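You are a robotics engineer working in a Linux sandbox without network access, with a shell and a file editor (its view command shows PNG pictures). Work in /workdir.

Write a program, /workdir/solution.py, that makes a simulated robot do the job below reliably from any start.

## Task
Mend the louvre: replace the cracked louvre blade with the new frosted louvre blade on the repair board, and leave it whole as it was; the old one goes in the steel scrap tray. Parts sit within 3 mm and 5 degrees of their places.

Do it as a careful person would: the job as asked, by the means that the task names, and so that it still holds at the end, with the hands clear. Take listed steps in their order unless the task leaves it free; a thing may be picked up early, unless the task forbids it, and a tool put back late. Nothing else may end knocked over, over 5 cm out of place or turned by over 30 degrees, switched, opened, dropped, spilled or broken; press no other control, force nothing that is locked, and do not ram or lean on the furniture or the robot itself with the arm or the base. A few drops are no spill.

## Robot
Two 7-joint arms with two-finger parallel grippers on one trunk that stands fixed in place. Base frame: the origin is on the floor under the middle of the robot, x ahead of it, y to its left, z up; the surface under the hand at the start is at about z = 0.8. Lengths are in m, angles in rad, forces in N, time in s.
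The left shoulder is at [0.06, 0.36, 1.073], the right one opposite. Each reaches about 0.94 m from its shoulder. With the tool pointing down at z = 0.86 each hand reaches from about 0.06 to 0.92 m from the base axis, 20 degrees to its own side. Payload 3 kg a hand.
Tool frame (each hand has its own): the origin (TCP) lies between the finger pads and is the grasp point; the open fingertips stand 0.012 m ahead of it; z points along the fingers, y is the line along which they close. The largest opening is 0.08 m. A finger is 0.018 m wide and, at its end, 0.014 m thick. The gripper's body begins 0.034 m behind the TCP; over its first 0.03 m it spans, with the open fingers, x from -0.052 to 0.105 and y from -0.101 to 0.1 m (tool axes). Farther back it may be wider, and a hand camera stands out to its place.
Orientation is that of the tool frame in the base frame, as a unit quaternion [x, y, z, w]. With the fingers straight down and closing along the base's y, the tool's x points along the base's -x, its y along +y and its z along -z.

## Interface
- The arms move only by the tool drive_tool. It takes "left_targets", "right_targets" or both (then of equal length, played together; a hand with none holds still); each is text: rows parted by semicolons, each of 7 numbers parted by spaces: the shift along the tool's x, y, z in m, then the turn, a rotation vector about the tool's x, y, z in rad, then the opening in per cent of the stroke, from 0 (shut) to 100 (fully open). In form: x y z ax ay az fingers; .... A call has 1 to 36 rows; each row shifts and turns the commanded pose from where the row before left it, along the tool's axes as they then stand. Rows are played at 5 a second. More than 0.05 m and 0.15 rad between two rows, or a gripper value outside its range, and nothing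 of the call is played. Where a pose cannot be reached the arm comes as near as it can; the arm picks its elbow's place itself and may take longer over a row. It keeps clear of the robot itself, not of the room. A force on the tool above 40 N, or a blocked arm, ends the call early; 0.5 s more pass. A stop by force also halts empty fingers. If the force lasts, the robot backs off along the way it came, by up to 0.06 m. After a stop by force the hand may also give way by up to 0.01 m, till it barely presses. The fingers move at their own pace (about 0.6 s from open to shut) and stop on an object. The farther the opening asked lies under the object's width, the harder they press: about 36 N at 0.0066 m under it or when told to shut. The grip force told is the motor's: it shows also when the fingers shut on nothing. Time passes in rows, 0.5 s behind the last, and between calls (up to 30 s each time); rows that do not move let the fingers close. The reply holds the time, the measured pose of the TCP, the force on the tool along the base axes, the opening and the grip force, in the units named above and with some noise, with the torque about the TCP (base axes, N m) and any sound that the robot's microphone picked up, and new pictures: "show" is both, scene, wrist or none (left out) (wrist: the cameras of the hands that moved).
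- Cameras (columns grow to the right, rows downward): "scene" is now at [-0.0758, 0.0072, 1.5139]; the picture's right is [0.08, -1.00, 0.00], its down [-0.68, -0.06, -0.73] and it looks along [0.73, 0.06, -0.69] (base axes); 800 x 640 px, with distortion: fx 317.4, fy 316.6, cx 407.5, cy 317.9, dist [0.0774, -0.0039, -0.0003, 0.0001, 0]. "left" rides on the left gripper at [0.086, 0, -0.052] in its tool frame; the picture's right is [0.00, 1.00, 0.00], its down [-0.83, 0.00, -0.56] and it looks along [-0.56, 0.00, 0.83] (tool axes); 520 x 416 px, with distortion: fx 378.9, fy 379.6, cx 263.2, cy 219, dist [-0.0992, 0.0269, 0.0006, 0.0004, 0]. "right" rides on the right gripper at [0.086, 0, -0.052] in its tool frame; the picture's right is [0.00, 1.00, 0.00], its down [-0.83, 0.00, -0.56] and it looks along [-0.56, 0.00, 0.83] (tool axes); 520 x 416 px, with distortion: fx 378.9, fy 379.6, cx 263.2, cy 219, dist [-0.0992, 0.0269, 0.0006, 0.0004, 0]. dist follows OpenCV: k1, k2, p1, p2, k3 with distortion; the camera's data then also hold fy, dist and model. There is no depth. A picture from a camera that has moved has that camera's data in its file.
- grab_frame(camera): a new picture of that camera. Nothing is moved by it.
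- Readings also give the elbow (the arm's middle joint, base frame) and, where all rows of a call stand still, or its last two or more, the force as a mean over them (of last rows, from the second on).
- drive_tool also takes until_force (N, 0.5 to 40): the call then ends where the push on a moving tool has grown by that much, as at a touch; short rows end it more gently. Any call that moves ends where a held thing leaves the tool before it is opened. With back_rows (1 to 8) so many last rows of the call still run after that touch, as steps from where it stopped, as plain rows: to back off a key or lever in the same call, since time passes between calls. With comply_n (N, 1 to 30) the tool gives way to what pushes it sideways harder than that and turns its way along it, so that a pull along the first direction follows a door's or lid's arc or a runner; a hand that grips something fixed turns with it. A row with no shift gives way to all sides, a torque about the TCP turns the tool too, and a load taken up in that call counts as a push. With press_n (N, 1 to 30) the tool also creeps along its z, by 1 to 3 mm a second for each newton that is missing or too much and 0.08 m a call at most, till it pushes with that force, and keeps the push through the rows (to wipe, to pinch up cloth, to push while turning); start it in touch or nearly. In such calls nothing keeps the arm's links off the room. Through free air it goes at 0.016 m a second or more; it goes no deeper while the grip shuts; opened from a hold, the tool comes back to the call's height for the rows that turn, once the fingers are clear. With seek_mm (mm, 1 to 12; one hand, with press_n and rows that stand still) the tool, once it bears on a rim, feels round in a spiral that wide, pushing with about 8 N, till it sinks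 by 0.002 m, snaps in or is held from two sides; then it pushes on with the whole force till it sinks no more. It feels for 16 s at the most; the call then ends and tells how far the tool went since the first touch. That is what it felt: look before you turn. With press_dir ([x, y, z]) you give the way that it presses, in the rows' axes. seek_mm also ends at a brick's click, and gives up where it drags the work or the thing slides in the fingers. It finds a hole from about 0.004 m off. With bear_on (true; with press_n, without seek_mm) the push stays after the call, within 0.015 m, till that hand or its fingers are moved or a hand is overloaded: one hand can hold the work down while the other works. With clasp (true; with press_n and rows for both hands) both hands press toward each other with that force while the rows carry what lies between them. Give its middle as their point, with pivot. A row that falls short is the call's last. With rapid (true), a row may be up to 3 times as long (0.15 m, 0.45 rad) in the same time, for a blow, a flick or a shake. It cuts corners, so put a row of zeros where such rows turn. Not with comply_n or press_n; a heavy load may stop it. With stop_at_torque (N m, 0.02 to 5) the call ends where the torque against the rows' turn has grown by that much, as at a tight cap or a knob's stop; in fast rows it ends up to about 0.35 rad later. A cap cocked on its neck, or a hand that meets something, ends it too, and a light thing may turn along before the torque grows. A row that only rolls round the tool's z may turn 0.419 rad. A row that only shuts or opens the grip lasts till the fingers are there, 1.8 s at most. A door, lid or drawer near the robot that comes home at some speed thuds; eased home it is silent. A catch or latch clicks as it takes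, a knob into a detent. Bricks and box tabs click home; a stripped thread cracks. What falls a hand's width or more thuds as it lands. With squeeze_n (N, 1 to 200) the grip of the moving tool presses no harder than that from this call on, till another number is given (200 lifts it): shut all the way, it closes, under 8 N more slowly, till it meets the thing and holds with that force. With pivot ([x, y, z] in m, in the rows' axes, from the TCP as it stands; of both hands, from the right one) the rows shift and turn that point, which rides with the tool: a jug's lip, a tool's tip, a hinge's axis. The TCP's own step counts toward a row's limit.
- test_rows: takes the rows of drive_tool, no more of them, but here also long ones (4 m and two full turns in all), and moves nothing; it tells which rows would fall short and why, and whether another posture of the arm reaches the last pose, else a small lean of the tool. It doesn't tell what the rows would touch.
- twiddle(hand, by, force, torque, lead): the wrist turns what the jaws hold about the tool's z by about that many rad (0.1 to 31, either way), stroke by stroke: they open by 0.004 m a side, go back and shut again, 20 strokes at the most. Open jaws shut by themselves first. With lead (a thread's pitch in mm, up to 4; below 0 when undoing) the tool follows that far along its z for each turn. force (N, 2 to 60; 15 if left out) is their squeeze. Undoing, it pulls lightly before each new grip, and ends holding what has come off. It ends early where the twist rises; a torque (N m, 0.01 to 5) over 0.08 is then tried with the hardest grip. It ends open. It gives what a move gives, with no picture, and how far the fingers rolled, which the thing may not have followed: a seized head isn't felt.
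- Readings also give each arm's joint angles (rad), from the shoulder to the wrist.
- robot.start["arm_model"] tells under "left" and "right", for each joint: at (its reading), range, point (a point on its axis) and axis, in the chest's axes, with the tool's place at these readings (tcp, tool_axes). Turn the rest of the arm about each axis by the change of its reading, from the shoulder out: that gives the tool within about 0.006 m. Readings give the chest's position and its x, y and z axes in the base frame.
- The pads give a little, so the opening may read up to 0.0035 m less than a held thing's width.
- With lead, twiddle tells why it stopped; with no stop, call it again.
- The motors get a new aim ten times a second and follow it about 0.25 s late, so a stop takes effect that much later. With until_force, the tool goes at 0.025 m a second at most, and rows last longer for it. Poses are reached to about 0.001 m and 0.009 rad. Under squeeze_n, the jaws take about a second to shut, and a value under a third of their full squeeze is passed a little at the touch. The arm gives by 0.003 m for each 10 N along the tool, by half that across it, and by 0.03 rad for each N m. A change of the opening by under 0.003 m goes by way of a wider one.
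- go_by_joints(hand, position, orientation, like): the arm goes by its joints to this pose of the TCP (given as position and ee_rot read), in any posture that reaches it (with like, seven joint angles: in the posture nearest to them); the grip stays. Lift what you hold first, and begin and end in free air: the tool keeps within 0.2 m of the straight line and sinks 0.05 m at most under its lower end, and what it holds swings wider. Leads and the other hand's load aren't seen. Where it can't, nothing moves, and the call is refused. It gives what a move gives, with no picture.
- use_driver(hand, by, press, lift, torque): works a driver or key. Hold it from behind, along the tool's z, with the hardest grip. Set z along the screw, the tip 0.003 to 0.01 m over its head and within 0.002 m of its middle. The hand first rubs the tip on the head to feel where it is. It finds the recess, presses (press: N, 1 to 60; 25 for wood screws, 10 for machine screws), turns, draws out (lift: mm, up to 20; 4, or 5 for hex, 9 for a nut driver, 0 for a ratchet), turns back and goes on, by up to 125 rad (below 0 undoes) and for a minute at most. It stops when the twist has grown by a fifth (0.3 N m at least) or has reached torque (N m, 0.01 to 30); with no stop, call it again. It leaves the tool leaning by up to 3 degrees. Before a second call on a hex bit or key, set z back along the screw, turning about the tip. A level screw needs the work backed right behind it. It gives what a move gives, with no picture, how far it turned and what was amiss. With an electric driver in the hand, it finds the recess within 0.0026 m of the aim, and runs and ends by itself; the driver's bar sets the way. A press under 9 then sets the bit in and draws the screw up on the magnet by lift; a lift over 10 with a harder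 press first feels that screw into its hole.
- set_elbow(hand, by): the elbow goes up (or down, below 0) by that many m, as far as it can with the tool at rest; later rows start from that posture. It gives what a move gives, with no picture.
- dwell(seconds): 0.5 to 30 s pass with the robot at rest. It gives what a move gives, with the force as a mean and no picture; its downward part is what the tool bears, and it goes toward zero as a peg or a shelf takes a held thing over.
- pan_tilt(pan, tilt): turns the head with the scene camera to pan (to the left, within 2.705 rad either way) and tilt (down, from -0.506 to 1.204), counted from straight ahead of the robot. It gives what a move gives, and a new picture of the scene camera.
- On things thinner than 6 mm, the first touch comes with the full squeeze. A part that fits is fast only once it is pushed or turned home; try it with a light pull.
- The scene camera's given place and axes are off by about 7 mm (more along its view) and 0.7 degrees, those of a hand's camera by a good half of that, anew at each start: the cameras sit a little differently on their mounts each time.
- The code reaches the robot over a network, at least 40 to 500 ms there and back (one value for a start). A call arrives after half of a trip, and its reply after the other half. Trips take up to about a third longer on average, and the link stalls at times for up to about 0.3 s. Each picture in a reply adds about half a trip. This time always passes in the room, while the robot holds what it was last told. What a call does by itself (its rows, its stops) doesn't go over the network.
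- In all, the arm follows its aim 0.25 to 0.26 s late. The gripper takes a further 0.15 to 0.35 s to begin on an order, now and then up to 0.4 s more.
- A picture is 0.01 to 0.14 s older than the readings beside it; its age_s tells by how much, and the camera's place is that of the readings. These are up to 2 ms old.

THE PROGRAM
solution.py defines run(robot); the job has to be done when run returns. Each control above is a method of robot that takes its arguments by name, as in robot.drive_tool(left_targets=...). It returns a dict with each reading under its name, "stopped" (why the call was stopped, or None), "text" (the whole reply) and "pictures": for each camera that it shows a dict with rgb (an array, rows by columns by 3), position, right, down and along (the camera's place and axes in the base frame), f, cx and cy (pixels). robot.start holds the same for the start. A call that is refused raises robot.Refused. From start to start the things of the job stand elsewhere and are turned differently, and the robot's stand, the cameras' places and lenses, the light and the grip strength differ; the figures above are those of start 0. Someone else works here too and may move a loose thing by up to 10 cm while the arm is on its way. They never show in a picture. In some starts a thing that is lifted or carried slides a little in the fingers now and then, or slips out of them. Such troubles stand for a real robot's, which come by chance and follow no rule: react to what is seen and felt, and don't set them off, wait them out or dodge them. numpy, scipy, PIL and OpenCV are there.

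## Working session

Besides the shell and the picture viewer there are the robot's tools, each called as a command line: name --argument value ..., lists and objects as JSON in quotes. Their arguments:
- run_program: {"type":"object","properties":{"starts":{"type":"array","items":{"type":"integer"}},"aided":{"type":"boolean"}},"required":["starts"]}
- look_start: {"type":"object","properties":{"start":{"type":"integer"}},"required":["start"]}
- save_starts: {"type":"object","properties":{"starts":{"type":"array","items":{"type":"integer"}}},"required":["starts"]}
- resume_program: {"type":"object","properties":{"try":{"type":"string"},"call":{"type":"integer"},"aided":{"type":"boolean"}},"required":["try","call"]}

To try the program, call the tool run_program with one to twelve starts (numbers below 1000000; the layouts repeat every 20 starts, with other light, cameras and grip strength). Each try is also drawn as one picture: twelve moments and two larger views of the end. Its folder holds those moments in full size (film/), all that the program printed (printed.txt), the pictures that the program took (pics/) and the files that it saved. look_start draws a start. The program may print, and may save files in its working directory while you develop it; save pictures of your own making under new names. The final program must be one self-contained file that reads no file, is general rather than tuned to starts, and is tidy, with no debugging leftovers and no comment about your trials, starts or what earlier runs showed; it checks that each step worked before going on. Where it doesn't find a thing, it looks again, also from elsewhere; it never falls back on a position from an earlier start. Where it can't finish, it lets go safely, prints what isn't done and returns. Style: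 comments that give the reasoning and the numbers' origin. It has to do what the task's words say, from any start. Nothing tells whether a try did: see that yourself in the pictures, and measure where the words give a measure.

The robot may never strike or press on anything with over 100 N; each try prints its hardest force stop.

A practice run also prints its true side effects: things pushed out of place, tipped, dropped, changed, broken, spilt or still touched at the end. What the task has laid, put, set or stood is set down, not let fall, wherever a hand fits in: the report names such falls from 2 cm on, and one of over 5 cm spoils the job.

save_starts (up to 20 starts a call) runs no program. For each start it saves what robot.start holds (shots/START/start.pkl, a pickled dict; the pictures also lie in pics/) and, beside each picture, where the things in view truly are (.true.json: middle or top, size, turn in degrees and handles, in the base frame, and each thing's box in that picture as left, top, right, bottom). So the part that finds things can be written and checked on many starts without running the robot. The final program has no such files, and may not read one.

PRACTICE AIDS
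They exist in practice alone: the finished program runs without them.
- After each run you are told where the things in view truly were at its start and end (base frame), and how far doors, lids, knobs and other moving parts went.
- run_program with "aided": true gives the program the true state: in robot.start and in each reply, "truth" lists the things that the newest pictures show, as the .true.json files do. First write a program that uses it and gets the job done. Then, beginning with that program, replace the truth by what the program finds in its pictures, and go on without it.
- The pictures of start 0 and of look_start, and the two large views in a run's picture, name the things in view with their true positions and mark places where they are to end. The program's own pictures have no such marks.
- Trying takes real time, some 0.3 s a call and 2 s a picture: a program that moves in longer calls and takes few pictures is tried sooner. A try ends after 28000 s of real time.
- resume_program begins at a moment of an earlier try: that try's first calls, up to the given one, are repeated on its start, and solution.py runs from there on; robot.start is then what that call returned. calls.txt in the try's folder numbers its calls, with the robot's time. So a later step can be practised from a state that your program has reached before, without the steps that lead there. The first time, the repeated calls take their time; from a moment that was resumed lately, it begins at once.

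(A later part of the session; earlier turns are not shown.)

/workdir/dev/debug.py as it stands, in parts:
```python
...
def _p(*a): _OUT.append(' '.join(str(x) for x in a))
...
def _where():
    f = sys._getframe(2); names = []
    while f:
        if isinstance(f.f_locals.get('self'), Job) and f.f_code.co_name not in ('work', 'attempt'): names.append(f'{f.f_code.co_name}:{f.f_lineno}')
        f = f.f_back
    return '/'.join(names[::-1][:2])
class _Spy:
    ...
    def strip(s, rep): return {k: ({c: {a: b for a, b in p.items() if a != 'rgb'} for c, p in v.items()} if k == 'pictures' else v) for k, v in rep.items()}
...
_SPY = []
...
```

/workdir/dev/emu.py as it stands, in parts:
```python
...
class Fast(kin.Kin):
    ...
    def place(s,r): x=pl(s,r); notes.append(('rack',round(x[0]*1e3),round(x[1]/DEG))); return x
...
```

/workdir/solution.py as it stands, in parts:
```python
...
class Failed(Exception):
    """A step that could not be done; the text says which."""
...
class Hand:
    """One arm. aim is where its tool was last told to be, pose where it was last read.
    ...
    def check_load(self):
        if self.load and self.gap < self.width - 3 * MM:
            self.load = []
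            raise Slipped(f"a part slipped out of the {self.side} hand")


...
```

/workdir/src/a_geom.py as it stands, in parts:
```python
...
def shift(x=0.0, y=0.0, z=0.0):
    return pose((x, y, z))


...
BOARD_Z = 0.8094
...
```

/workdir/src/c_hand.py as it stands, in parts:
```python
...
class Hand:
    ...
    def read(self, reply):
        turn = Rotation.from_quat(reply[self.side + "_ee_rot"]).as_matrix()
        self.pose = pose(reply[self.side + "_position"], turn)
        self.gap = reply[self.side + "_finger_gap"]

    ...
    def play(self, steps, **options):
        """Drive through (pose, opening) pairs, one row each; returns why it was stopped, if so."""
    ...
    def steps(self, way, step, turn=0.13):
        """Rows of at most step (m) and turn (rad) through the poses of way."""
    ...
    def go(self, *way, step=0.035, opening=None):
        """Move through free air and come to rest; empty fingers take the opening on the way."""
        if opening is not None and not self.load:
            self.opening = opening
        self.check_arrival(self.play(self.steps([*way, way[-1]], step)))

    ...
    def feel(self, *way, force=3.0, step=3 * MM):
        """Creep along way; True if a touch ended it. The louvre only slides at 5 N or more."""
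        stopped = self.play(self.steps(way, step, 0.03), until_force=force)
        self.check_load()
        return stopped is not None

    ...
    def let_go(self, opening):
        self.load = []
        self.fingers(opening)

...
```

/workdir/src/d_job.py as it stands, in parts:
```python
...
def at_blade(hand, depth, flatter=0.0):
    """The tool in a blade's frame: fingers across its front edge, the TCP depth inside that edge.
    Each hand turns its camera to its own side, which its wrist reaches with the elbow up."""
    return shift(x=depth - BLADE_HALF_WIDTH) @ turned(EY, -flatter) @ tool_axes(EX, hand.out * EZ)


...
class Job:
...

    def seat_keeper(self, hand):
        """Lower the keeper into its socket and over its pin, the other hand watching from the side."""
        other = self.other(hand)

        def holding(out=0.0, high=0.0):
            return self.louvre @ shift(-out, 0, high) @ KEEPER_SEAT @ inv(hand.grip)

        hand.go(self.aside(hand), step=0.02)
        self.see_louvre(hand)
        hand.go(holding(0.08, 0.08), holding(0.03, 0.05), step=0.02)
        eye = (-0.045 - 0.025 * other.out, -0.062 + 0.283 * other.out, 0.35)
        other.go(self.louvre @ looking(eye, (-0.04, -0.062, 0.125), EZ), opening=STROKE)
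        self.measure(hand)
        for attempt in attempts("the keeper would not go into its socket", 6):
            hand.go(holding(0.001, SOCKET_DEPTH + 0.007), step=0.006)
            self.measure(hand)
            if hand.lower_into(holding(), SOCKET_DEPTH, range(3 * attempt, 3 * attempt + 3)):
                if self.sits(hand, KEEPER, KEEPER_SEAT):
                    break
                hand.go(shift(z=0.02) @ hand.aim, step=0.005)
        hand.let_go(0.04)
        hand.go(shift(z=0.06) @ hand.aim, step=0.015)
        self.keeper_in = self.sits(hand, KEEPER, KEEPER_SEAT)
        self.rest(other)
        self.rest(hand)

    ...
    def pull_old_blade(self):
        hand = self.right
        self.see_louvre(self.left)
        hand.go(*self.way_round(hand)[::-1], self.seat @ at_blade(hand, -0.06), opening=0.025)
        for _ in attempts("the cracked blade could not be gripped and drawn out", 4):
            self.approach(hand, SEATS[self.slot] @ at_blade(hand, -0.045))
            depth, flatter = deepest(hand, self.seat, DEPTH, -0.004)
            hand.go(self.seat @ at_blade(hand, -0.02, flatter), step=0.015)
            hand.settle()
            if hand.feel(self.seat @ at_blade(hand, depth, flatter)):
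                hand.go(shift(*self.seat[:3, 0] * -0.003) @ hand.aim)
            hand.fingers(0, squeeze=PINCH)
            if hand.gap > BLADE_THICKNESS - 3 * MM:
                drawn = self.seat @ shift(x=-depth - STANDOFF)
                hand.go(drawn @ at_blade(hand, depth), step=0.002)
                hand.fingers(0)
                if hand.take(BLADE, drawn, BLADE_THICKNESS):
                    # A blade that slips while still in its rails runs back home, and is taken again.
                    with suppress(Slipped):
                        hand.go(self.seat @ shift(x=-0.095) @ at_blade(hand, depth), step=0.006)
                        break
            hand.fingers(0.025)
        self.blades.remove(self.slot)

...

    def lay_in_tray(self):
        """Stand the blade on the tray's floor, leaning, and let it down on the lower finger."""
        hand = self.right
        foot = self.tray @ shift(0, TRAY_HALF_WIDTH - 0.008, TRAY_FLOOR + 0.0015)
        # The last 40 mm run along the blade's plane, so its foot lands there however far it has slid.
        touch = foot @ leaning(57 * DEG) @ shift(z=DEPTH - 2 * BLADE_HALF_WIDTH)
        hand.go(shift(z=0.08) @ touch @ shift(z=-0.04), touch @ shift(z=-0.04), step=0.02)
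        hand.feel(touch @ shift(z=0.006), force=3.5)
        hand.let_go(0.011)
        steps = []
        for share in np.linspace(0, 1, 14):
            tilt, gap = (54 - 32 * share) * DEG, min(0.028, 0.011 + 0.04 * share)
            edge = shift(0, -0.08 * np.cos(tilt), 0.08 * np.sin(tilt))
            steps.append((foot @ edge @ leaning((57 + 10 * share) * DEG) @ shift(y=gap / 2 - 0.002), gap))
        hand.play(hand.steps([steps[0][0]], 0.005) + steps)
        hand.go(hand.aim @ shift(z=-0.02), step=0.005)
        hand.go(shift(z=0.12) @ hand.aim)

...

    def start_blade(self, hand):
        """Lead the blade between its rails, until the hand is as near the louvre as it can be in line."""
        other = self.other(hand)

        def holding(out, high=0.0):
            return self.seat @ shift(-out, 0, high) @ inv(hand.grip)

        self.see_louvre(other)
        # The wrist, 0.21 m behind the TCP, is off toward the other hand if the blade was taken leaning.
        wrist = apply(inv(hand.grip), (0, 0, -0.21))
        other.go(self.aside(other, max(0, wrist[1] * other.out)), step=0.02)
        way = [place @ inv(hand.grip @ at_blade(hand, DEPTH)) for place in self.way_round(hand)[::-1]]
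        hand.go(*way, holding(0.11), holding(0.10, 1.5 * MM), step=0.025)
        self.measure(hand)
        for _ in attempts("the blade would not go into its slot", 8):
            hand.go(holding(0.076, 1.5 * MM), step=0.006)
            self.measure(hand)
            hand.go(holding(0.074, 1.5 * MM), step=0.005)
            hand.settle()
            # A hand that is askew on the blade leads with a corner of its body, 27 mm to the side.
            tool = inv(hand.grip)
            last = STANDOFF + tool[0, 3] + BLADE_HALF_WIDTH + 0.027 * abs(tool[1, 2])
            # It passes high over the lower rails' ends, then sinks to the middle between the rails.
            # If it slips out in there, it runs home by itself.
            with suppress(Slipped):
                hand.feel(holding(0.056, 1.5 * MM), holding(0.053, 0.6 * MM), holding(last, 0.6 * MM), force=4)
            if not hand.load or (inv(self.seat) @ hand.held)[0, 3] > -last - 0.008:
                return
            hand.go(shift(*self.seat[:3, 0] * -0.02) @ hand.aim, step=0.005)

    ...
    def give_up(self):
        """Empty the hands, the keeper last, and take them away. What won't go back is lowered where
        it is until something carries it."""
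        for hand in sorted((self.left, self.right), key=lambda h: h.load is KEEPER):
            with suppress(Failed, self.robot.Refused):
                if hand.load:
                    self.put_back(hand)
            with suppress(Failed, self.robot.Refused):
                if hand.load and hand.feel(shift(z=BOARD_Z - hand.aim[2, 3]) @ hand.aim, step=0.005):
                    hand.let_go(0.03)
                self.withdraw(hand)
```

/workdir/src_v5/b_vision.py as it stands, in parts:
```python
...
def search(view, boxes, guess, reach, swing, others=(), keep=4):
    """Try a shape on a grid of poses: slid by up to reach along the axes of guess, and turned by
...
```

View /workdir/runs/023_start40/film.png

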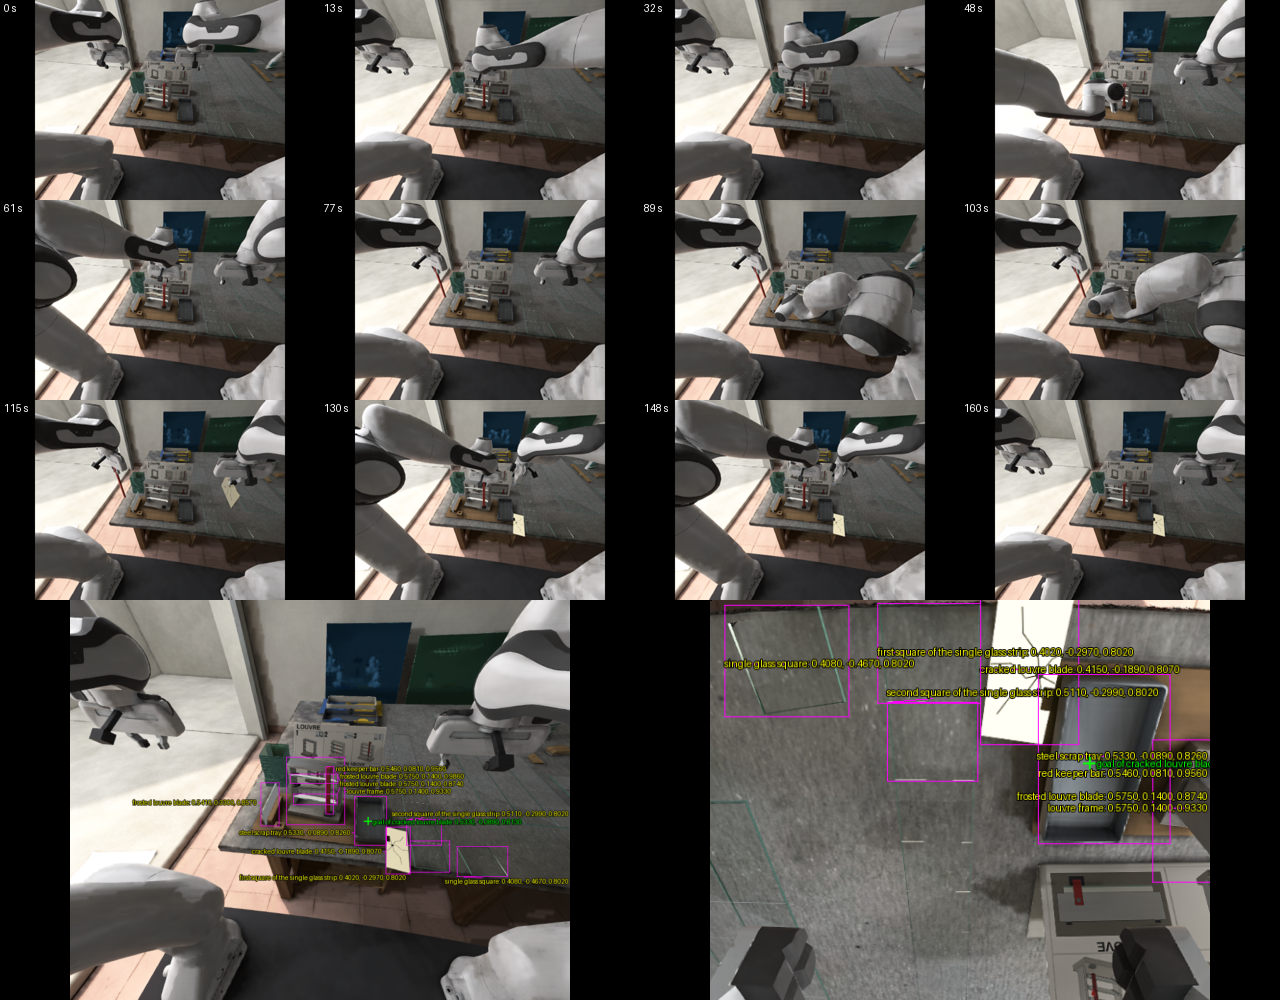

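```bash
cd /workdir && python3 - <<'E'
p='src/d_job.py'; s=open(p).read()
def rep(a,b):
    global s
    assert s.count(a)==1,(a,s.count(a)); s=s.replace(a,b)
rep('''                hand.go(drawn @ at_blade(hand, depth), step=0.002)
''','''                # The fingers close by 6 mm as they come in line, which the robot may take for a loss
                # and end the call; the second move finishes the turn then.
                hand.play(hand.steps([drawn @ at_blade(hand, depth)], 0.002))
                hand.go(drawn @ at_blade(hand, depth), step=0.002)
''')
rep('''        it is until something carries it."""''','''        it is until something carries it. A part that is not yet a hand's load still lies in its place."""''')
rep('''                if hand.load and hand.feel(shift(z=BOARD_Z - hand.aim[2, 3]) @ hand.aim, step=0.005):
                    hand.let_go(0.03)
''','''                if not hand.load or hand.feel(shift(z=BOARD_Z - hand.aim[2, 3]) @ hand.aim, step=0.005):
                    hand.let_go(max(hand.opening, 0.025))
''')
open(p,'w').write(s)
E
dev/build.sh; grep -h "pull_old_blade" runs/017_start*/dbg.txt runs/020_start*/dbg.txt | grep -E "r rows (4|1[5-9]) " | grep -oE "rows [0-9]+|gap [0-9.]+" | paste -sd' ' | sed 's/rows /r/g; s/gap 0.0//g' | cut -c1-900
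```

```text
1345 solution.py
r4 248 r4 114 r17 052 r4 049 r4 252 r4 109 r16 047 r4 046 r4 247 r4 112 r16 051 r4 05 r4 247 r4 113 r17 048 r4 047 r4 246 r4 112 r16 051 r4 05 r4 247 r4 113 r16 049 r4 048 r4 251 r4 109 r17 049 r4 048 r4 247 r4 11 r16 049 r4 048 r4 25 r4 113 r17 052 r4 048 r4 251 r4 109 r16 049 r4 048 r4 252 r4 11 r16 051 r4 048
```

run_program --starts '[40,127,134,137,135,130]' --aided true

```text
start 40: the program ran to its end; ended at 354 s after 184 calls; force stops 0; side effects: none; picture: runs/024_start40/film.png
truly, at the start (base frame, m): louvre frame middle [0.575, 0.14, 0.933], turned -97.0 degrees; frosted louvre blade middle [0.575, 0.14, 0.874], turned -97.0 degrees; frosted louvre blade middle [0.541, 0.33, 0.857], turned -1.0 degrees; frosted louvre blade middle [0.575, 0.14, 0.986], turned -97.0 degrees; red keeper bar middle [0.546, 0.081, 0.956], turned -97.0 degrees; cracked louvre blade middle [0.575, 0.14, 0.93], turned -97.0 degrees; steel scrap tray top [0.533, -0.09, 0.813], turned -91.0 degrees; top square of the stack middle [0.775, 0.366, 0.973], turned -89.0 degrees; stacked glass square middle [0.777, 0.365, 0.968], turned -90.0 degrees; stacked glass square middle [0.774, 0.367, 0.963], turned -90.0 degrees; steel scrap tray middle [0.533, -0.09, 0.826], turned -91.0 degrees; stacked glass square middle [0.774, 0.366, 0.958], turned -90.0 degrees; stacked glass square middle [0.774, 0.364, 0.953], turned -89.0 degrees; stacked glass square middle [0.774, 0.365, 0.948], turned -89.0 degrees; stacked glass square middle [0.774, 0.366, 0.943], turned -89.0 degrees; stacked glass square middle [0.772, 0.365, 0.938], turned -89.0 degrees
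truly, at the end (base frame, m): louvre frame middle [0.575, 0.14, 0.933], turned -97.0 degrees; frosted louvre blade middle [0.575, 0.14, 0.874], turned -97.0 degrees; frosted louvre blade middle [0.575, 0.14, 0.93], turned -97.0 degrees; frosted louvre blade middle [0.575, 0.14, 0.986], turned -97.0 degrees; red keeper bar middle [0.545, 0.08, 0.956], turned -98.0 degrees; cracked louvre blade middle [0.531, -0.075, 0.815], turned 179.0 degrees; steel scrap tray top [0.533, -0.088, 0.813], turned -91.0 degrees; first square of the single glass strip middle [0.402, -0.297, 0.802], turned -91.0 degrees; second square of the single glass strip middle [0.511, -0.299, 0.802], turned -91.0 degrees; steel scrap tray middle [0.533, -0.088, 0.826], turned -91.0 degrees; single glass square middle [0.408, -0.467, 0.802], turned -83.0 degrees

start 127: the program ran to its end; ended at 390 s after 180 calls; force stops 0; side effects: none; picture: runs/024_start127/film.png
truly, at the start (base frame, m): louvre frame middle [0.515, 0.058, 0.933], turned -100.0 degrees; frosted louvre blade middle [0.515, 0.058, 0.874], turned -100.0 degrees; frosted louvre blade middle [0.553, 0.245, 0.857], turned -1.0 degrees; frosted louvre blade middle [0.515, 0.058, 0.986], turned -100.0 degrees; red keeper bar middle [0.482, 0.001, 0.956], turned -100.0 degrees; cracked louvre blade middle [0.515, 0.058, 0.93], turned -100.0 degrees; steel scrap tray top [0.546, -0.175, 0.813], turned -91.0 degrees; steel scrap tray middle [0.546, -0.175, 0.826], turned -91.0 degrees; top square of the stack middle [0.775, 0.315, 0.973], turned -89.0 degrees; second square of the single glass strip middle [0.511, -0.349, 0.802], turned -91.0 degrees; third square of the single glass strip middle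 [0.62, -0.351, 0.802], turned -91.0 degrees; stacked glass square middle [0.777, 0.315, 0.968], turned -90.0 degrees; stacked glass square middle [0.774, 0.317, 0.963], turned -90.0 degrees; stacked glass square middle [0.774, 0.316, 0.958], turned -90.0 degrees; stacked glass square middle [0.774, 0.314, 0.953], turned -89.0 degrees; stacked glass square middle [0.774, 0.315, 0.948], turned -89.0 degrees
truly, at the end (base frame, m): louvre frame middle [0.515, 0.058, 0.933], turned -100.0 degrees; frosted louvre blade middle [0.515, 0.058, 0.874], turned -100.0 degrees; frosted louvre blade middle [0.515, 0.058, 0.93], turned -100.0 degrees; frosted louvre blade middle [0.515, 0.058, 0.986], turned -100.0 degrees; red keeper bar middle [0.481, 0.0, 0.956], turned -101.0 degrees; cracked louvre blade middle [0.541, -0.159, 0.815], turned 179.0 degrees; steel scrap tray top [0.546, -0.173, 0.813], turned -91.0 degrees; first square of the single glass strip middle [0.402, -0.347, 0.802], turned -91.0 degrees; second square of the single glass strip middle [0.511, -0.349, 0.802], turned -91.0 degrees; single glass square middle [0.408, -0.517, 0.802], turned -83.0 degrees; steel scrap tray middle [0.546, -0.173, 0.826], turned -91.0 degrees

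start 134: the program ran to its end; ended at 379 s after 181 calls; force stops 0; side effects: none; picture: runs/024_start134/film.png
truly, at the start (base frame, m): louvre frame middle [0.49, 0.032, 0.933], turned -65.0 degrees; frosted louvre blade middle [0.49, 0.032, 0.874], turned -65.0 degrees; frosted louvre blade middle [0.483, 0.223, 0.857], turned 2.0 degrees; frosted louvre blade middle [0.49, 0.032, 0.986], turned -65.0 degrees; red keeper bar middle [0.496, -0.034, 0.956], turned -65.0 degrees; cracked louvre blade middle [0.49, 0.032, 0.93], turned -65.0 degrees; steel scrap tray top [0.495, -0.197, 0.813], turned -88.0 degrees; top square of the stack middle [0.725, 0.265, 0.973], turned -89.0 degrees; stacked glass square middle [0.727, 0.265, 0.968], turned -90.0 degrees; stacked glass square middle [0.724, 0.267, 0.963], turned -90.0 degrees; stacked glass square middle [0.724, 0.266, 0.958], turned -90.0 degrees; stacked glass square middle [0.724, 0.264, 0.953], turned -89.0 degrees; stacked glass square middle [0.724, 0.265, 0.948], turned -89.0 degrees; stacked glass square middle [0.724, 0.265, 0.943], turned -89.0 degrees; leaflet middle [0.787, -0.062, 0.933], turned -102.0 degrees; stacked glass square middle [0.722, 0.265, 0.938], turned -89.0 degrees
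truly, at the end (base frame, m): louvre frame middle [0.49, 0.032, 0.933], turned -65.0 degrees; frosted louvre blade middle [0.49, 0.032, 0.874], turned -65.0 degrees; frosted louvre blade middle [0.49, 0.031, 0.93], turned -65.0 degrees; frosted louvre blade middle [0.49, 0.032, 0.986], turned -65.0 degrees; red keeper bar middle [0.496, -0.033, 0.955], turned -65.0 degrees; cracked louvre blade middle [0.49, -0.183, 0.815], turned -178.0 degrees; steel scrap tray top [0.495, -0.196, 0.813], turned -88.0 degrees; first square of the single glass strip middle [0.352, -0.397, 0.802], turned -91.0 degrees; second square of the single glass strip middle [0.461, -0.399, 0.802], turned -91.0 degrees; top square of the stack middle [0.725, 0.265, 0.973], turned -89.0 degrees; steel scrap tray middle [0.495, -0.196, 0.826], turned -88.0 degrees; third square of the single glass strip middle [0.57, -0.401, 0.802], turned -91.0 degrees; stacked glass square middle [0.727, 0.265, 0.968], turned -90.0 degrees; stacked glass square middle [0.724, 0.267, 0.963], turned -90.0 degrees; stacked glass square middle [0.724, 0.266, 0.958], turned -90.0 degrees; stacked glass square middle [0.724, 0.264, 0.953], turned -89.0 degrees

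start 137: the program ran to its end; ended at 336 s after 192 calls; force stops 0; side effects: none; picture: runs/024_start137/film.png
truly, at the start (base frame, m): louvre frame middle [0.568, 0.192, 0.933], turned -107.0 degrees; frosted louvre blade middle [0.568, 0.192, 0.874], turned -107.0 degrees; frosted louvre blade middle [0.601, 0.354, 0.857], turned -3.0 degrees; frosted louvre blade middle [0.568, 0.192, 0.986], turned -107.0 degrees; red keeper bar middle [0.53, 0.138, 0.956], turned -107.0 degrees; cracked louvre blade middle [0.568, 0.192, 0.93], turned -107.0 degrees; steel scrap tray top [0.581, -0.066, 0.813], turned -93.0 degrees; steel scrap tray middle [0.581, -0.066, 0.826], turned -93.0 degrees; second square of the single glass strip middle [0.561, -0.299, 0.802], turned -91.0 degrees; top square of the stack middle [0.825, 0.366, 0.973], turned -89.0 degrees; stacked glass square middle [0.827, 0.365, 0.968], turned -90.0 degrees; stacked glass square middle [0.824, 0.367, 0.963], turned -90.0 degrees; first square of the single glass strip middle [0.452, -0.297, 0.802], turned -91.0 degrees; stacked glass square middle [0.824, 0.366, 0.958], turned -90.0 degrees; stacked glass square middle [0.824, 0.364, 0.953], turned -89.0 degrees
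truly, at the end (base frame, m): louvre frame middle [0.568, 0.192, 0.933], turned -107.0 degrees; frosted louvre blade middle [0.568, 0.192, 0.874], turned -107.0 degrees; frosted louvre blade middle [0.568, 0.191, 0.93], turned -107.0 degrees; frosted louvre blade middle [0.568, 0.192, 0.986], turned -107.0 degrees; red keeper bar middle [0.529, 0.138, 0.956], turned -107.0 degrees; cracked louvre blade middle [0.579, -0.05, 0.815], turned 177.0 degrees; steel scrap tray top [0.581, -0.064, 0.813], turned -93.0 degrees; first square of the single glass strip middle [0.452, -0.297, 0.802], turned -91.0 degrees; second square of the single glass strip middle [0.561, -0.299, 0.802], turned -91.0 degrees; steel scrap tray middle [0.581, -0.064, 0.826], turned -93.0 degrees

start 135: the program ran to its end; ended at 358 s after 180 calls; force stops 0; side effects: none; picture: runs/024_start135/film.png
truly, at the start (base frame, m): louvre frame middle [0.35, 0.097, 0.933], turned -78.0 degrees; frosted louvre blade middle [0.35, 0.097, 0.874], turned -78.0 degrees; frosted louvre blade middle [0.377, 0.29, 0.857], turned -2.0 degrees; frosted louvre blade middle [0.35, 0.097, 0.986], turned -78.0 degrees; red keeper bar middle [0.342, 0.032, 0.956], turned -78.0 degrees; cracked louvre blade middle [0.35, 0.097, 0.93], turned -78.0 degrees; steel scrap tray top [0.361, -0.129, 0.813], turned -92.0 degrees; top square of the stack middle [0.625, 0.365, 0.973], turned -89.0 degrees; stacked glass square middle [0.627, 0.365, 0.968], turned -90.0 degrees; stacked glass square middle [0.624, 0.367, 0.963], turned -90.0 degrees; stacked glass square middle [0.624, 0.366, 0.958], turned -90.0 degrees; stacked glass square middle [0.624, 0.364, 0.953], turned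 -89.0 degrees; stacked glass square middle [0.624, 0.365, 0.948], turned -89.0 degrees; stacked glass square middle [0.624, 0.365, 0.943], turned -89.0 degrees; stacked glass square middle [0.622, 0.365, 0.938], turned -89.0 degrees; stacked glass square middle [0.623, 0.365, 0.933], turned -89.0 degrees
truly, at the end (base frame, m): louvre frame middle [0.35, 0.097, 0.933], turned -78.0 degrees; frosted louvre blade middle [0.351, 0.097, 0.874], turned -78.0 degrees; frosted louvre blade middle [0.35, 0.098, 0.93], turned -78.0 degrees; frosted louvre blade middle [0.351, 0.097, 0.986], turned -78.0 degrees; red keeper bar middle [0.342, 0.032, 0.955], turned -78.0 degrees; cracked louvre blade middle [0.359, -0.113, 0.815], turned 178.0 degrees; steel scrap tray top [0.361, -0.127, 0.813], turned -92.0 degrees; top square of the stack middle [0.625, 0.365, 0.973], turned -89.0 degrees; stacked glass square middle [0.627, 0.365, 0.968], turned -90.0 degrees; stacked glass square middle [0.624, 0.367, 0.963], turned -90.0 degrees; stacked glass square middle [0.624, 0.366, 0.958], turned -90.0 degrees; stacked glass square middle [0.624, 0.364, 0.953], turned -89.0 degrees; stacked glass square middle [0.624, 0.365, 0.948], turned -89.0 degrees; stacked glass square middle [0.624, 0.365, 0.943], turned -89.0 degrees; stacked glass square middle [0.622, 0.365, 0.938], turned -89.0 degrees; stacked glass square middle [0.623, 0.365, 0.933], turned -89.0 degrees

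start 130: the program ran to its end; ended at 390 s after 201 calls; force stops 0; side effects: none; picture: runs/024_start130/film.png
truly, at the start (base frame, m): louvre frame middle [0.339, -0.006, 0.933], turned -99.0 degrees; frosted louvre blade middle [0.339, -0.006, 0.874], turned -99.0 degrees; frosted louvre blade middle [0.359, 0.177, 0.857], turned 2.0 degrees; frosted louvre blade middle [0.339, -0.006, 0.986], turned -99.0 degrees; red keeper bar middle [0.308, -0.064, 0.956], turned -99.0 degrees; cracked louvre blade middle [0.339, -0.006, 0.93], turned -99.0 degrees; steel scrap tray top [0.376, -0.243, 0.813], turned -88.0 degrees; top square of the stack middle [0.625, 0.216, 0.973], turned -89.0 degrees; stacked glass square middle [0.627, 0.215, 0.968], turned -90.0 degrees; stacked glass square middle [0.624, 0.217, 0.963], turned -90.0 degrees; stacked glass square middle [0.624, 0.216, 0.958], turned -90.0 degrees; stacked glass square middle [0.624, 0.214, 0.953], turned -89.0 degrees; stacked glass square middle [0.624, 0.215, 0.948], turned -89.0 degrees; stacked glass square middle [0.624, 0.216, 0.943], turned -89.0 degrees; stacked glass square middle [0.622, 0.215, 0.938], turned -89.0 degrees; stacked glass square middle [0.623, 0.216, 0.933], turned -89.0 degrees
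truly, at the end (base frame, m): louvre frame middle [0.339, -0.006, 0.933], turned -99.0 degrees; frosted louvre blade middle [0.339, -0.006, 0.874], turned -99.0 degrees; frosted louvre blade middle [0.339, -0.007, 0.93], turned -99.0 degrees; frosted louvre blade middle [0.339, -0.006, 0.986], turned -99.0 degrees; red keeper bar middle [0.308, -0.064, 0.955], turned -99.0 degrees; cracked louvre blade middle [0.372, -0.227, 0.815], turned -178.0 degrees; steel scrap tray top [0.376, -0.241, 0.813], turned -88.0 degrees; top square of the stack middle [0.625, 0.216, 0.973], turned -89.0 degrees; stacked glass square middle [0.627, 0.215, 0.968], turned -90.0 degrees; stacked glass square middle [0.624, 0.217, 0.963], turned -90.0 degrees; stacked glass square middle [0.624, 0.216, 0.958], turned -90.0 degrees; stacked glass square middle [0.624, 0.214, 0.953], turned -89.0 degrees; stacked glass square middle [0.624, 0.215, 0.948], turned -89.0 degrees; stacked glass square middle [0.624, 0.216, 0.943], turned -89.0 degrees; stacked glass square middle [0.622, 0.215, 0.938], turned -89.0 degrees; stacked glass square middle [0.623, 0.216, 0.933], turned -89.0 degrees
```

```bash
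cd /workdir && cat > dev/summ.py <<'E'
# summ.py RUN : one line a start with the touches, retries and weak fits
import sys,re,glob,numpy as np
for f in sorted(sum([glob.glob('/workdir/runs/%03d_start*/dbg.txt'%int(a)) for a in sys.argv[1:]],[])):
    out=[]; low={}; finds=0
    for l in open(f):
        m=re.match(r'#(\d+) t\S+ (\S+) ([lr]) rows (\d+) at \[.*?\] err \[(.*?)\]',l)
        if m and 'stopped' in l:
            e=np.array(m[5].split(),float); w=re.sub(r':\d+','',m[2]).split('/')[-1]
            if 'left the tool' in l: out.append('LEFT#%s(%s)'%(m[1],w))
            elif w!='lay_in_tray': out.append('%s%s%.0f'%(m[3],{'seat_keeper':'K','start_blade':'B'}.get(w,'<'+w+'>'),-e[2]))
        if 'FAILED' in l or 'SAID' in l: out.append(l.strip()[:110])
        m=re.search(r'JOINTS \[(.*?)\] -> .* in (\S+)s',l)
        if m and float(m[2])>4: out.append('swing%s %s'%(m[2],m[1]))
        m=re.match(r'\s+(fit|find\d+) (\S+) \[.*?\] (\d+) at .* sup \[(.*?)\]',l)
        if m:
            s=float(m[4].split(',')[-1]); k=re.sub(r':\d+','',m[2]).split('/')[-1]+m[3]
            if s<0.6: out.append('%s:%s %.2f'%(m[1],k,s))
            finds+=m[1] in('find120','find30')
    print(f.split('/')[3][4:],'wide' *finds,' '.join(out))
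E
python3 dev/summ.py 24
```

```text
start127  lK3 fit:see_new_blade4 0.32 rK3
start130  lK3 fit:see_new_blade4 0.51 lB33 rK12 rK4
start134  lK3 fit:see_new_blade4 0.21 rK8 rK4
start135  lK3 fit:see_new_blade4 0.27 rK3
start137  lK4 fit:see_new_blade4 0.20 SAID 146 ['left hand would fall short: row 1 (row 1: joint 5 at its end (1 is at the shoulder); short by 0.014 SAID 147 ['left hand would fall short: row 1 (row 1: joint 5 at its end (1 is at the shoulder); short by 0.011 SAID 148 ['left hand would fall short: row 1 (row 1: joint 5 at its end (1 is at the shoulder); short by 0.007 SAID 149 ['left hand would fall short: row 1 (row 1: joint 5 at its end (1 is at the shoulder); short by 0.003 rK4
start40  lK4 fit:see_new_blade4 0.27 lB6 rK3
```

```bash
cd /workdir && cat > dev/inject.py <<'E'

# ======== fault injection (development only)
import collections
_N = collections.Counter()
def _scenario():
    x = [t for t in _SPY[0].start['truth'] if t['name'] == 'louvre frame'][0]['centre']
    return _SCEN.get(min(_SCEN, key=lambda k: np.hypot(k[0] - x[0], k[1] - x[1])))
_SCEN = {(0.422, 0.075): 'slips', (0.5, 0.039): 'slips2', (0.559, 0.05): 'rack', (0.535, -0.001): 'slot', (0.515, -0.056): 'rim', (0.515, 0.058): 'rack'}
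def _drop(h, back):
    _p('   SAID inject drop', _where())
    h.play([(h.aim, h.width + 0.006)] * 4); h.play(h.steps([h.aim @ shift(z=-back)], 0.01)); h.play([(h.aim, 0)] * 4); h.check_load()
_go, _feel, _lower = Hand.go, Hand.feel, Hand.lower_into
def _go2(h, *way, **k):
    who = sys._getframe(1).f_code.co_name; sc = _scenario()
    if h.load and sc.startswith('slips'):
        key = (who, h.side); _N[key] += 1
        if who == 'lift_keeper' and _N[key] == 1:
            _go(h, *way, **k)
            if h.side == 'right': _go(h, shift(0.001 if sc == 'slips' else -0.002, 0.003 if sc == 'slips' else 0, -0.004) @ h.aim)
            elif sc == 'slips2': _go(h, shift(z=0.02) @ h.aim, step=0.006)
            _drop(h, 0.05)
        if who == 'pull_old_blade' and _N[key] == 1:
            _go(h, h.aim @ shift(z=-0.015 if sc == 'slips' else -0.035), step=0.006); _drop(h, 0.03)
        if who == 'take_new_blade' and _N[key] == 1:
            _go(h, shift(z=0.012 if sc == 'slips' else 0.03) @ h.aim, step=0.006); _drop(h, 0.03)
        if who == 'lay_in_tray' and _N[key] == 1 and sc == 'slips2':
            _go(h, *way, **k); _drop(h, 0.01)
    return _go(h, *way, **k)
def _feel2(h, *way, **k):
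    who = sys._getframe(1).f_code.co_name; sc = _scenario()
    if who == 'start_blade' and sc.startswith('slips'):
        _feel(h, *way[:2], way[1] @ shift(z=0.012), **k); _drop(h, 0.0)
    if who == 'start_blade' and sc == 'rack': _feel(h, way[0], **k); raise Failed('injected')
    return _feel(h, *way, **k)
def _lower2(h, goal, depth, hops):
    if _scenario() == 'rim':
        _N['rim'] += 1
        if _N['rim'] % 2 == 0: raise Failed('injected')
        return _lower(h, shift(y=0.003) @ goal, depth, range(1))
    return _lower(h, goal, depth, hops)
Hand.go, Hand.feel, Hand.lower_into = _go2, _feel2, _lower2
_st = spot_tray
def spot_tray(*a): return None if _scenario() == 'slot' else _st(*a)
E
cat src/[a-z]_*.py dev/debug.py dev/inject.py > solution.py
```

```text
(no output)
```

run_program --starts '[122,132,139,128,126]' --aided true

```text
start 122: the program ran to its end; ended at 522 s after 251 calls; force stops 0; side effects: none; picture: runs/025_start122/film.png
truly, at the start (base frame, m): louvre frame middle [0.422, 0.075, 0.933], turned -87.0 degrees; frosted louvre blade middle [0.422, 0.075, 0.874], turned -87.0 degrees; frosted louvre blade middle [0.418, 0.23, 0.857], turned 4.0 degrees; frosted louvre blade middle [0.422, 0.075, 0.986], turned -87.0 degrees; red keeper bar middle [0.404, 0.012, 0.956], turned -87.0 degrees; cracked louvre blade middle [0.422, 0.075, 0.93], turned -87.0 degrees; steel scrap tray top [0.45, -0.189, 0.813], turned -86.0 degrees; top square of the stack middle [0.675, 0.315, 0.973], turned -89.0 degrees; stacked glass square middle [0.677, 0.315, 0.968], turned -90.0 degrees; stacked glass square middle [0.674, 0.317, 0.963], turned -90.0 degrees; stacked glass square middle [0.674, 0.316, 0.958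], turned -90.0 degrees; stacked glass square middle [0.674, 0.314, 0.953], turned -89.0 degrees; stacked glass square middle [0.674, 0.315, 0.948], turned -89.0 degrees; stacked glass square middle [0.674, 0.315, 0.943], turned -89.0 degrees; stacked glass square middle [0.672, 0.315, 0.938], turned -89.0 degrees; stacked glass square middle [0.673, 0.315, 0.933], turned -89.0 degrees
truly, at the end (base frame, m): louvre frame middle [0.422, 0.075, 0.933], turned -87.0 degrees; frosted louvre blade middle [0.422, 0.075, 0.874], turned -87.0 degrees; frosted louvre blade middle [0.422, 0.075, 0.93], turned -87.0 degrees; frosted louvre blade middle [0.422, 0.075, 0.986], turned -87.0 degrees; red keeper bar middle [0.403, 0.012, 0.956], turned -87.0 degrees; cracked louvre blade middle [0.446, -0.174, 0.815], turned -176.0 degrees; steel scrap tray top [0.45, -0.188, 0.813], turned -86.0 degrees; top square of the stack middle [0.675, 0.315, 0.973], turned -89.0 degrees; stacked glass square middle [0.677, 0.315, 0.968], turned -90.0 degrees; stacked glass square middle [0.674, 0.317, 0.963], turned -90.0 degrees; second square of the single glass strip middle [0.411, -0.349, 0.802], turned -91.0 degrees; stacked glass square middle [0.674, 0.316, 0.958], turned -90.0 degrees; stacked glass square middle [0.674, 0.314, 0.953], turned -89.0 degrees; stacked glass square middle [0.674, 0.315, 0.948], turned -89.0 degrees; stacked glass square middle [0.674, 0.315, 0.943], turned -89.0 degrees; steel scrap tray middle [0.45, -0.188, 0.826], turned -86.0 degrees

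start 132: the program ran to its end; ended at 451 s after 242 calls; force stops 0; side effects: none; picture: runs/025_start132/film.png
truly, at the start (base frame, m): louvre frame middle [0.5, 0.039, 0.933], turned -103.0 degrees; frosted louvre blade middle [0.5, 0.039, 0.874], turned -103.0 degrees; frosted louvre blade middle [0.502, 0.207, 0.857], turned 0.0 degrees; frosted louvre blade middle [0.5, 0.039, 0.986], turned -103.0 degrees; red keeper bar middle [0.466, -0.017, 0.956], turned -103.0 degrees; cracked louvre blade middle [0.5, 0.039, 0.93], turned -103.0 degrees; steel scrap tray top [0.503, -0.213, 0.813], turned -90.0 degrees; top square of the stack middle [0.725, 0.265, 0.973], turned -89.0 degrees; stacked glass square middle [0.727, 0.265, 0.968], turned -90.0 degrees; stacked glass square middle [0.724, 0.267, 0.963], turned -90.0 degrees; stacked glass square middle [0.724, 0.266, 0.958], turned -90.0 degrees; stacked glass square middle [0.724, 0.264, 0.953], turned -89.0 degrees; stacked glass square middle [0.724, 0.265, 0.948], turned -89.0 degrees; stacked glass square middle [0.724, 0.265, 0.943], turned -89.0 degrees; stacked glass square middle [0.722, 0.265, 0.938], turned -89.0 degrees; stacked glass square middle [0.723, 0.265, 0.933], turned -89.0 degrees
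truly, at the end (base frame, m): louvre frame middle [0.5, 0.039, 0.933], turned -103.0 degrees; frosted louvre blade middle [0.5, 0.039, 0.874], turned -103.0 degrees; frosted louvre blade middle [0.5, 0.037, 0.93], turned -103.0 degrees; frosted louvre blade middle [0.5, 0.039, 0.986], turned -103.0 degrees; red keeper bar middle [0.466, -0.017, 0.956], turned -103.0 degrees; cracked louvre blade middle [0.5, -0.205, 0.815], turned -177.0 degrees; steel scrap tray top [0.503, -0.213, 0.813], turned -90.0 degrees; first square of the single glass strip middle [0.352, -0.397, 0.802], turned -91.0 degrees; second square of the single glass strip middle [0.461, -0.399, 0.802], turned -91.0 degrees; steel scrap tray middle [0.503, -0.213, 0.826], turned -90.0 degrees; top square of the stack middle [0.725, 0.265, 0.973], turned -89.0 degrees; third square of the single glass strip middle [0.57, -0.401, 0.802], turned -91.0 degrees; stacked glass square middle [0.724, 0.267, 0.963], turned -90.0 degrees; stacked glass square middle [0.727, 0.265, 0.968], turned -90.0 degrees; stacked glass square middle [0.724, 0.266, 0.958], turned -90.0 degrees; stacked glass square middle [0.724, 0.264, 0.953], turned -89.0 degrees
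Trouble: a part slipped out of the right hand

start 139: the program ran to its end; ended at 377 s after 201 calls; force stops 0; side effects: none; picture: runs/025_start139/film.png
truly, at the start (base frame, m): louvre frame middle [0.559, 0.05, 0.933], turned -84.0 degrees; frosted louvre blade middle [0.559, 0.05, 0.874], turned -84.0 degrees; frosted louvre blade middle [0.549, 0.232, 0.857], turned 0.0 degrees; frosted louvre blade middle [0.559, 0.05, 0.986], turned -84.0 degrees; red keeper bar middle [0.543, -0.013, 0.956], turned -84.0 degrees; cracked louvre blade middle [0.559, 0.05, 0.93], turned -84.0 degrees; steel scrap tray top [0.549, -0.188, 0.813], turned -90.0 degrees; top square of the stack middle [0.825, 0.316, 0.973], turned -89.0 degrees; stacked glass square middle [0.827, 0.315, 0.968], turned -90.0 degrees; stacked glass square middle [0.824, 0.317, 0.963], turned -90.0 degrees; stacked glass square middle [0.824, 0.316, 0.958], turned -90.0 degrees; stacked glass square middle [0.824, 0.314, 0.953], turned -89.0 degrees; stacked glass square middle [0.824, 0.315, 0.948], turned -89.0 degrees; steel scrap tray middle [0.549, -0.188, 0.826], turned -90.0 degrees; stacked glass square middle [0.824, 0.316, 0.943], turned -89.0 degrees; stacked glass square middle [0.822, 0.315, 0.938], turned -89.0 degrees
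truly, at the end (base frame, m): louvre frame middle [0.559, 0.05, 0.933], turned -84.0 degrees; frosted louvre blade middle [0.559, 0.05, 0.874], turned -84.0 degrees; frosted louvre blade middle [0.493, 0.232, 0.857], turned 0.0 degrees; frosted louvre blade middle [0.559, 0.05, 0.986], turned -84.0 degrees; red keeper bar middle [0.543, -0.013, 0.956], turned -85.0 degrees; cracked louvre blade middle [0.546, -0.174, 0.815], turned -180.0 degrees; steel scrap tray top [0.55, -0.188, 0.813], turned -90.0 degrees; first square of the single glass strip middle [0.452, -0.347, 0.802], turned -91.0 degrees; second square of the single glass strip middle [0.561, -0.349, 0.802], turned -91.0 degrees; single glass square middle [0.458, -0.517, 0.802], turned -83.0 degrees; steel scrap tray middle [0.55, -0.188, 0.826], turned -90.0 degrees
Stopped: injected
Not done: the new blade in the louvre

start 128: the program ran to its end; ended at 292 s after 137 calls; force stops 0; side effects: none; picture: runs/025_start128/film.png
truly, at the start (base frame, m): louvre frame middle [0.535, -0.001, 0.933], turned -85.0 degrees; frosted louvre blade middle [0.535, -0.001, 0.874], turned -85.0 degrees; frosted louvre blade middle [0.536, 0.195, 0.857], turned -4.0 degrees; frosted louvre blade middle [0.535, -0.001, 0.986], turned -85.0 degrees; red keeper bar middle [0.519, -0.065, 0.956], turned -85.0 degrees; cracked louvre blade middle [0.535, -0.001, 0.93], turned -85.0 degrees; steel scrap tray top [0.505, -0.224, 0.813], turned -94.0 degrees; top square of the stack middle [0.775, 0.265, 0.973], turned -89.0 degrees; stacked glass square middle [0.777, 0.265, 0.968], turned -90.0 degrees; stacked glass square middle [0.774, 0.267, 0.963], turned -90.0 degrees;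 stacked glass square middle [0.774, 0.266, 0.958], turned -90.0 degrees; stacked glass square middle [0.774, 0.264, 0.953], turned -89.0 degrees; stacked glass square middle [0.774, 0.265, 0.948], turned -89.0 degrees; stacked glass square middle [0.774, 0.265, 0.943], turned -89.0 degrees; stacked glass square middle [0.772, 0.265, 0.938], turned -89.0 degrees; stacked glass square middle [0.773, 0.265, 0.933], turned -89.0 degrees
truly, at the end (base frame, m): louvre frame middle [0.535, -0.001, 0.933], turned -85.0 degrees; frosted louvre blade middle [0.535, -0.001, 0.874], turned -85.0 degrees; frosted louvre blade middle [0.536, 0.195, 0.857], turned -4.0 degrees; frosted louvre blade middle [0.535, -0.001, 0.986], turned -85.0 degrees; red keeper bar middle [0.519, -0.066, 0.956], turned -85.0 degrees; cracked louvre blade middle [0.535, -0.001, 0.93], turned -85.0 degrees; steel scrap tray top [0.505, -0.224, 0.813], turned -94.0 degrees; first square of the single glass strip middle [0.402, -0.397, 0.802], turned -91.0 degrees; second square of the single glass strip middle [0.511, -0.399, 0.802], turned -91.0 degrees; single glass square middle [0.408, -0.567, 0.802], turned -83.0 degrees; steel scrap tray middle [0.505, -0.224, 0.826], turned -94.0 degrees
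Stopped: the tray was not seen
Not done: the cracked blade lying in the scrap tray
Not done: the new blade in the louvre

start 126: the program ran to its end; ended at 254 s after 123 calls; force stops 0; side effects: none; picture: runs/025_start126/film.png
truly, at the start (base frame, m): louvre frame middle [0.515, -0.056, 0.933], turned -111.0 degrees; frosted louvre blade middle [0.515, -0.056, 0.874], turned -111.0 degrees; frosted louvre blade middle [0.504, 0.148, 0.857], turned 1.0 degrees; frosted louvre blade middle [0.515, -0.056, 0.986], turned -111.0 degrees; red keeper bar middle [0.473, -0.107, 0.956], turned -111.0 degrees; cracked louvre blade middle [0.515, -0.056, 0.93], turned -111.0 degrees; steel scrap tray top [0.508, -0.272, 0.813], turned -89.0 degrees; top square of the stack middle [0.725, 0.216, 0.973], turned -89.0 degrees; stacked glass square middle [0.727, 0.215, 0.968], turned -90.0 degrees; stacked glass square middle [0.724, 0.217, 0.963], turned -90.0 degrees; stacked glass square middle [0.724, 0.216, 0.958], turned -90.0 degrees; stacked glass square middle [0.724, 0.214, 0.953], turned -89.0 degrees; stacked glass square middle [0.724, 0.215, 0.948], turned -89.0 degrees; stacked glass square middle [0.724, 0.216, 0.943], turned -89.0 degrees; stacked glass square middle [0.722, 0.215, 0.938], turned -89.0 degrees; stacked glass square middle [0.723, 0.216, 0.933], turned -89.0 degrees
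truly, at the end (base frame, m): louvre frame middle [0.515, -0.056, 0.933], turned -111.0 degrees; frosted louvre blade middle [0.515, -0.056, 0.874], turned -111.0 degrees; frosted louvre blade middle [0.504, 0.148, 0.857], turned 1.0 degrees; frosted louvre blade middle [0.515, -0.056, 0.986], turned -111.0 degrees; red keeper bar middle [0.473, -0.106, 0.967], turned -111.0 degrees; cracked louvre blade middle [0.506, -0.257, 0.815], turned -180.0 degrees; steel scrap tray top [0.508, -0.271, 0.813], turned -90.0 degrees; steel scrap tray middle [0.508, -0.271, 0.826], turned -90.0 degrees; first square of the single glass strip middle [0.352, -0.447, 0.802], turned -91.0 degrees; second square of the single glass strip middle [0.461, -0.449, 0.802], turned -91.0 degrees; third square of the single glass strip middle [0.57, -0.451, 0.802], turned -91.0 degrees; top square of the stack middle [0.725, 0.216, 0.973], turned -89.0 degrees; stacked glass square middle [0.727, 0.215, 0.968], turned -90.0 degrees; stacked glass square middle [0.724, 0.217, 0.963], turned -90.0 degrees; repair board middle [0.506, -0.067, 0.819], turned -89.0 degrees; stacked glass square middle [0.724, 0.216, 0.958], turned -90.0 degrees
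Stopped: injected
Not done: the new blade in the louvre
Not done: the keeper in its place
```

```bash
cd /workdir && python3 dev/summ.py 25 | cut -c1-1200; grep -E "lift_keeper" runs/025_start122/dbg.txt | grep " r rows" | cut -c1-210 | tail -14
```

```text
start122  SAID inject drop lift_keeper:948 FAILED lift_keeper:948 ('a part slipped out of the left hand',) SAID inject drop pull_old_blade:1016 FAILED pull_old_blade:1016 ('a part slipped out of the right hand',) lK3 SAID inject drop lift_keeper:948 FAILED lift_keeper:948 ('a part slipped out of the right hand',) fit:see_new_blade4 0.29 SAID inject drop take_new_blade:1155 FAILED take_new_blade:1155 ('a part slipped out of the left hand',) SAID inject drop insert_blade:1193/start_blade:1186 FAILED insert_blade:1193/start_blade:1186 ('a part slipped out of the left hand',) rK3
start126  lK15 FAILED refit_keeper:988/seat_keeper:971 ('injected',) l<put_back>15 FAILED give_up:1240/put_back:1227 ('injected',) l<give_up>248
start128  FAILED scrap_old_blade:1057/see_tray:1024 ('the tray was not seen',) fit:put_back21 0.53 fit:put_back21 0.52 l<put_back>4 fit:put_back21 0.53
start132  SAID inject drop lift_keeper:948 FAILED lift_keeper:948 ('a part slipped out of the left hand',) SAID inject drop pull_old_blade:1016 SAID inject drop scrap_old_blade:1058/lay_in_tray:1040 FAILED scrap_old_blade:1058/lay_in_tray:1040 ('a part slipped out of the right hand',) lK5 SAID inject drop lift_keeper:948 FAILED lift_keeper:948 ('a part slipped out of the right hand',) fit:see_new_blade4 0.28 SAID inject drop take_new_blade:1155 FAILED take_new_blade:1155 ('a part slipped out of the left hand',) SAID inject drop insert_blade:1193/start_blade:1186 FAILED insert_blade:1193/start_blade:1186 ('a part slipped out of the left hand',) rK3
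start139  lK3 fit:see_new_blade4 0.34 FAILED insert_blade:1193/start_blade:1186 ('injected',) l<put_back>21 l<put_back>21 l<put_back>3 l<give_up>74 r<put_back>4
#136 t305.1 lift_keeper:948 r rows 2 at [ 385.3   13.9 1066.7] err [-0.6 -0.3 -0.3 -2.  -0.1  2.5] F [0.6, -0.2, -0.5] gap 0.0158 q [ 0.4 -0.2  0.4  2.3  0.1  1.   0.7] 
#137 t307.2 lift_keeper:948 r rows 4 at [ 385.2   13.8 1066.8] err [-0.4 -0.3 -0.4 -2.  -0.1  4.5] F [0.1, -0.3, 0.7] gap 0.0219 q [ 0.4 -0.2  0.4  2.3  0.1  1.   0.7] 
#138 t309.2 lift_keeper:948 r rows 6 at [ 384.9   13.9 1116.2] err [-0.2 -0.2  0.2 -2.  -0.1  2.5] F [0.3, -0.6, 0.1] gap 0.0219 q [ 0.4 -0.2  0.4  2.2  0.1  1.2  0.7] 
#139 t311.3 lift_keeper:948 r rows 4 at [ 385.    13.9 1116.1] err [-0.3 -0.2  0.3 -2.  -0.1  4.5] F [-0.7, 0.8, 0.9] gap 0.0001 q [ 0.4 -0.2  0.4  2.2  0.1  1.2  0.7] 
#140 t313.4 lift_keeper:952 r rows 4 at [ 385.    13.9 1116.1] err [-0.3 -0.2  0.3 -2.  -0.1  4.5] F [-0.5, -0.6, -1.0] gap 0.0397 q [ 0.4 -0.2  0.4  2.2  0.1  1.2  0.7] 
#141 t315.2 lift_keeper:953 r rows 5 at [ 384.3   13.8 1166.6] err [ 0.4 -0.3 -0.2 -2.  -0.1  4.5] F [-0.6, 0.6, 0.1] gap 0.0397 q [ 0.4 -0.2  0.4  2.1  0.1  1.3  0.7] 
#142 t316.7 lift_keeper:933 r rows 3 at [ 344.4    7.7 1126.7] err [-0.5 -1.  -0.3 -2.  -0.1  4.5] F [0.4, -0.5, 1.1] gap 0.0397 q [ 0.4 -0.3  0.4  2.2  0.1  1.2  0.7] 
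#143 t318.2 lift_keeper:934/approach:845 r rows 3 at [ 380.9    9.9 1105.3] err [ 2.9 -1.   1.1 -2.  -0.1  4.5] F [0.3, -0.3, -0.1] gap 0.0397 q [ 0.4 -0.2  0.4  2.2  0.1  1.1  0.7] 
#146 t321.8 lift_keeper:935 r rows 2 at [ 381.9   11.2 1092.8] err [ 2.   0.   1.6 -2.  -0.1  1. ] F [-1.1, -0.1, -0.4] gap 0.0397 q [ 0.4 -0.2  0.4  2.2  0.1  1.1  0.7] 
#147 t323.1 lift_keeper:936 r rows 2 at [ 384.6   10.9 1096.2] err [-0.7 -0.4 -1.8 -2.  -0.1  1. ] F [0.2, -0.3, 0.2] gap 0.0397 q [ 0.4 -0.2  0.4  2.2  0.1  1.1  0.7] 
#148 t327.4 lift_keeper:938 r rows 17 at [ 386.2   10.9 1048. ] err [-2.3 -0.5 -1.6 -2.  -0.1 -1. ] F [-0.4, 0.1, 0.1] gap 0.0397 q [ 0.4 -0.1  0.4  2.3  0.1  1.   0.7] 
#149 t329.6 lift_keeper:943 r rows 4 at [ 386.3   11.  1048.1] err [-2.4 -0.4 -1.7 -2.  -0.1  1. ] F [0.1, -0.3, 0.3] gap 0.0159 q [ 0.4 -0.1  0.4  2.3  0.1  1.   0.7] 
#150 t331.7 lift_keeper:948 r rows 6 at [ 386.2    9.8 1072.1] err [-2.2 -1.6 -1.7 -2.  -0.1  1. ] F [-1.0, -0.2, -0.4] gap 0.0159 q [ 0.4 -0.2  0.4  2.3  0.1  1.1  0.7] 
#151 t335.8 lift_keeper:949 r rows 16 at [ 306.  -142.1 1182.4] err [-1.6 -1.7 -3.   1.5  2.4 -1.2] F [0.0, 0.3, -0.8] gap 0.0159 q [ 0.6 -0.7  0.1  2.4  0.1  1.4  0.1] 
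```

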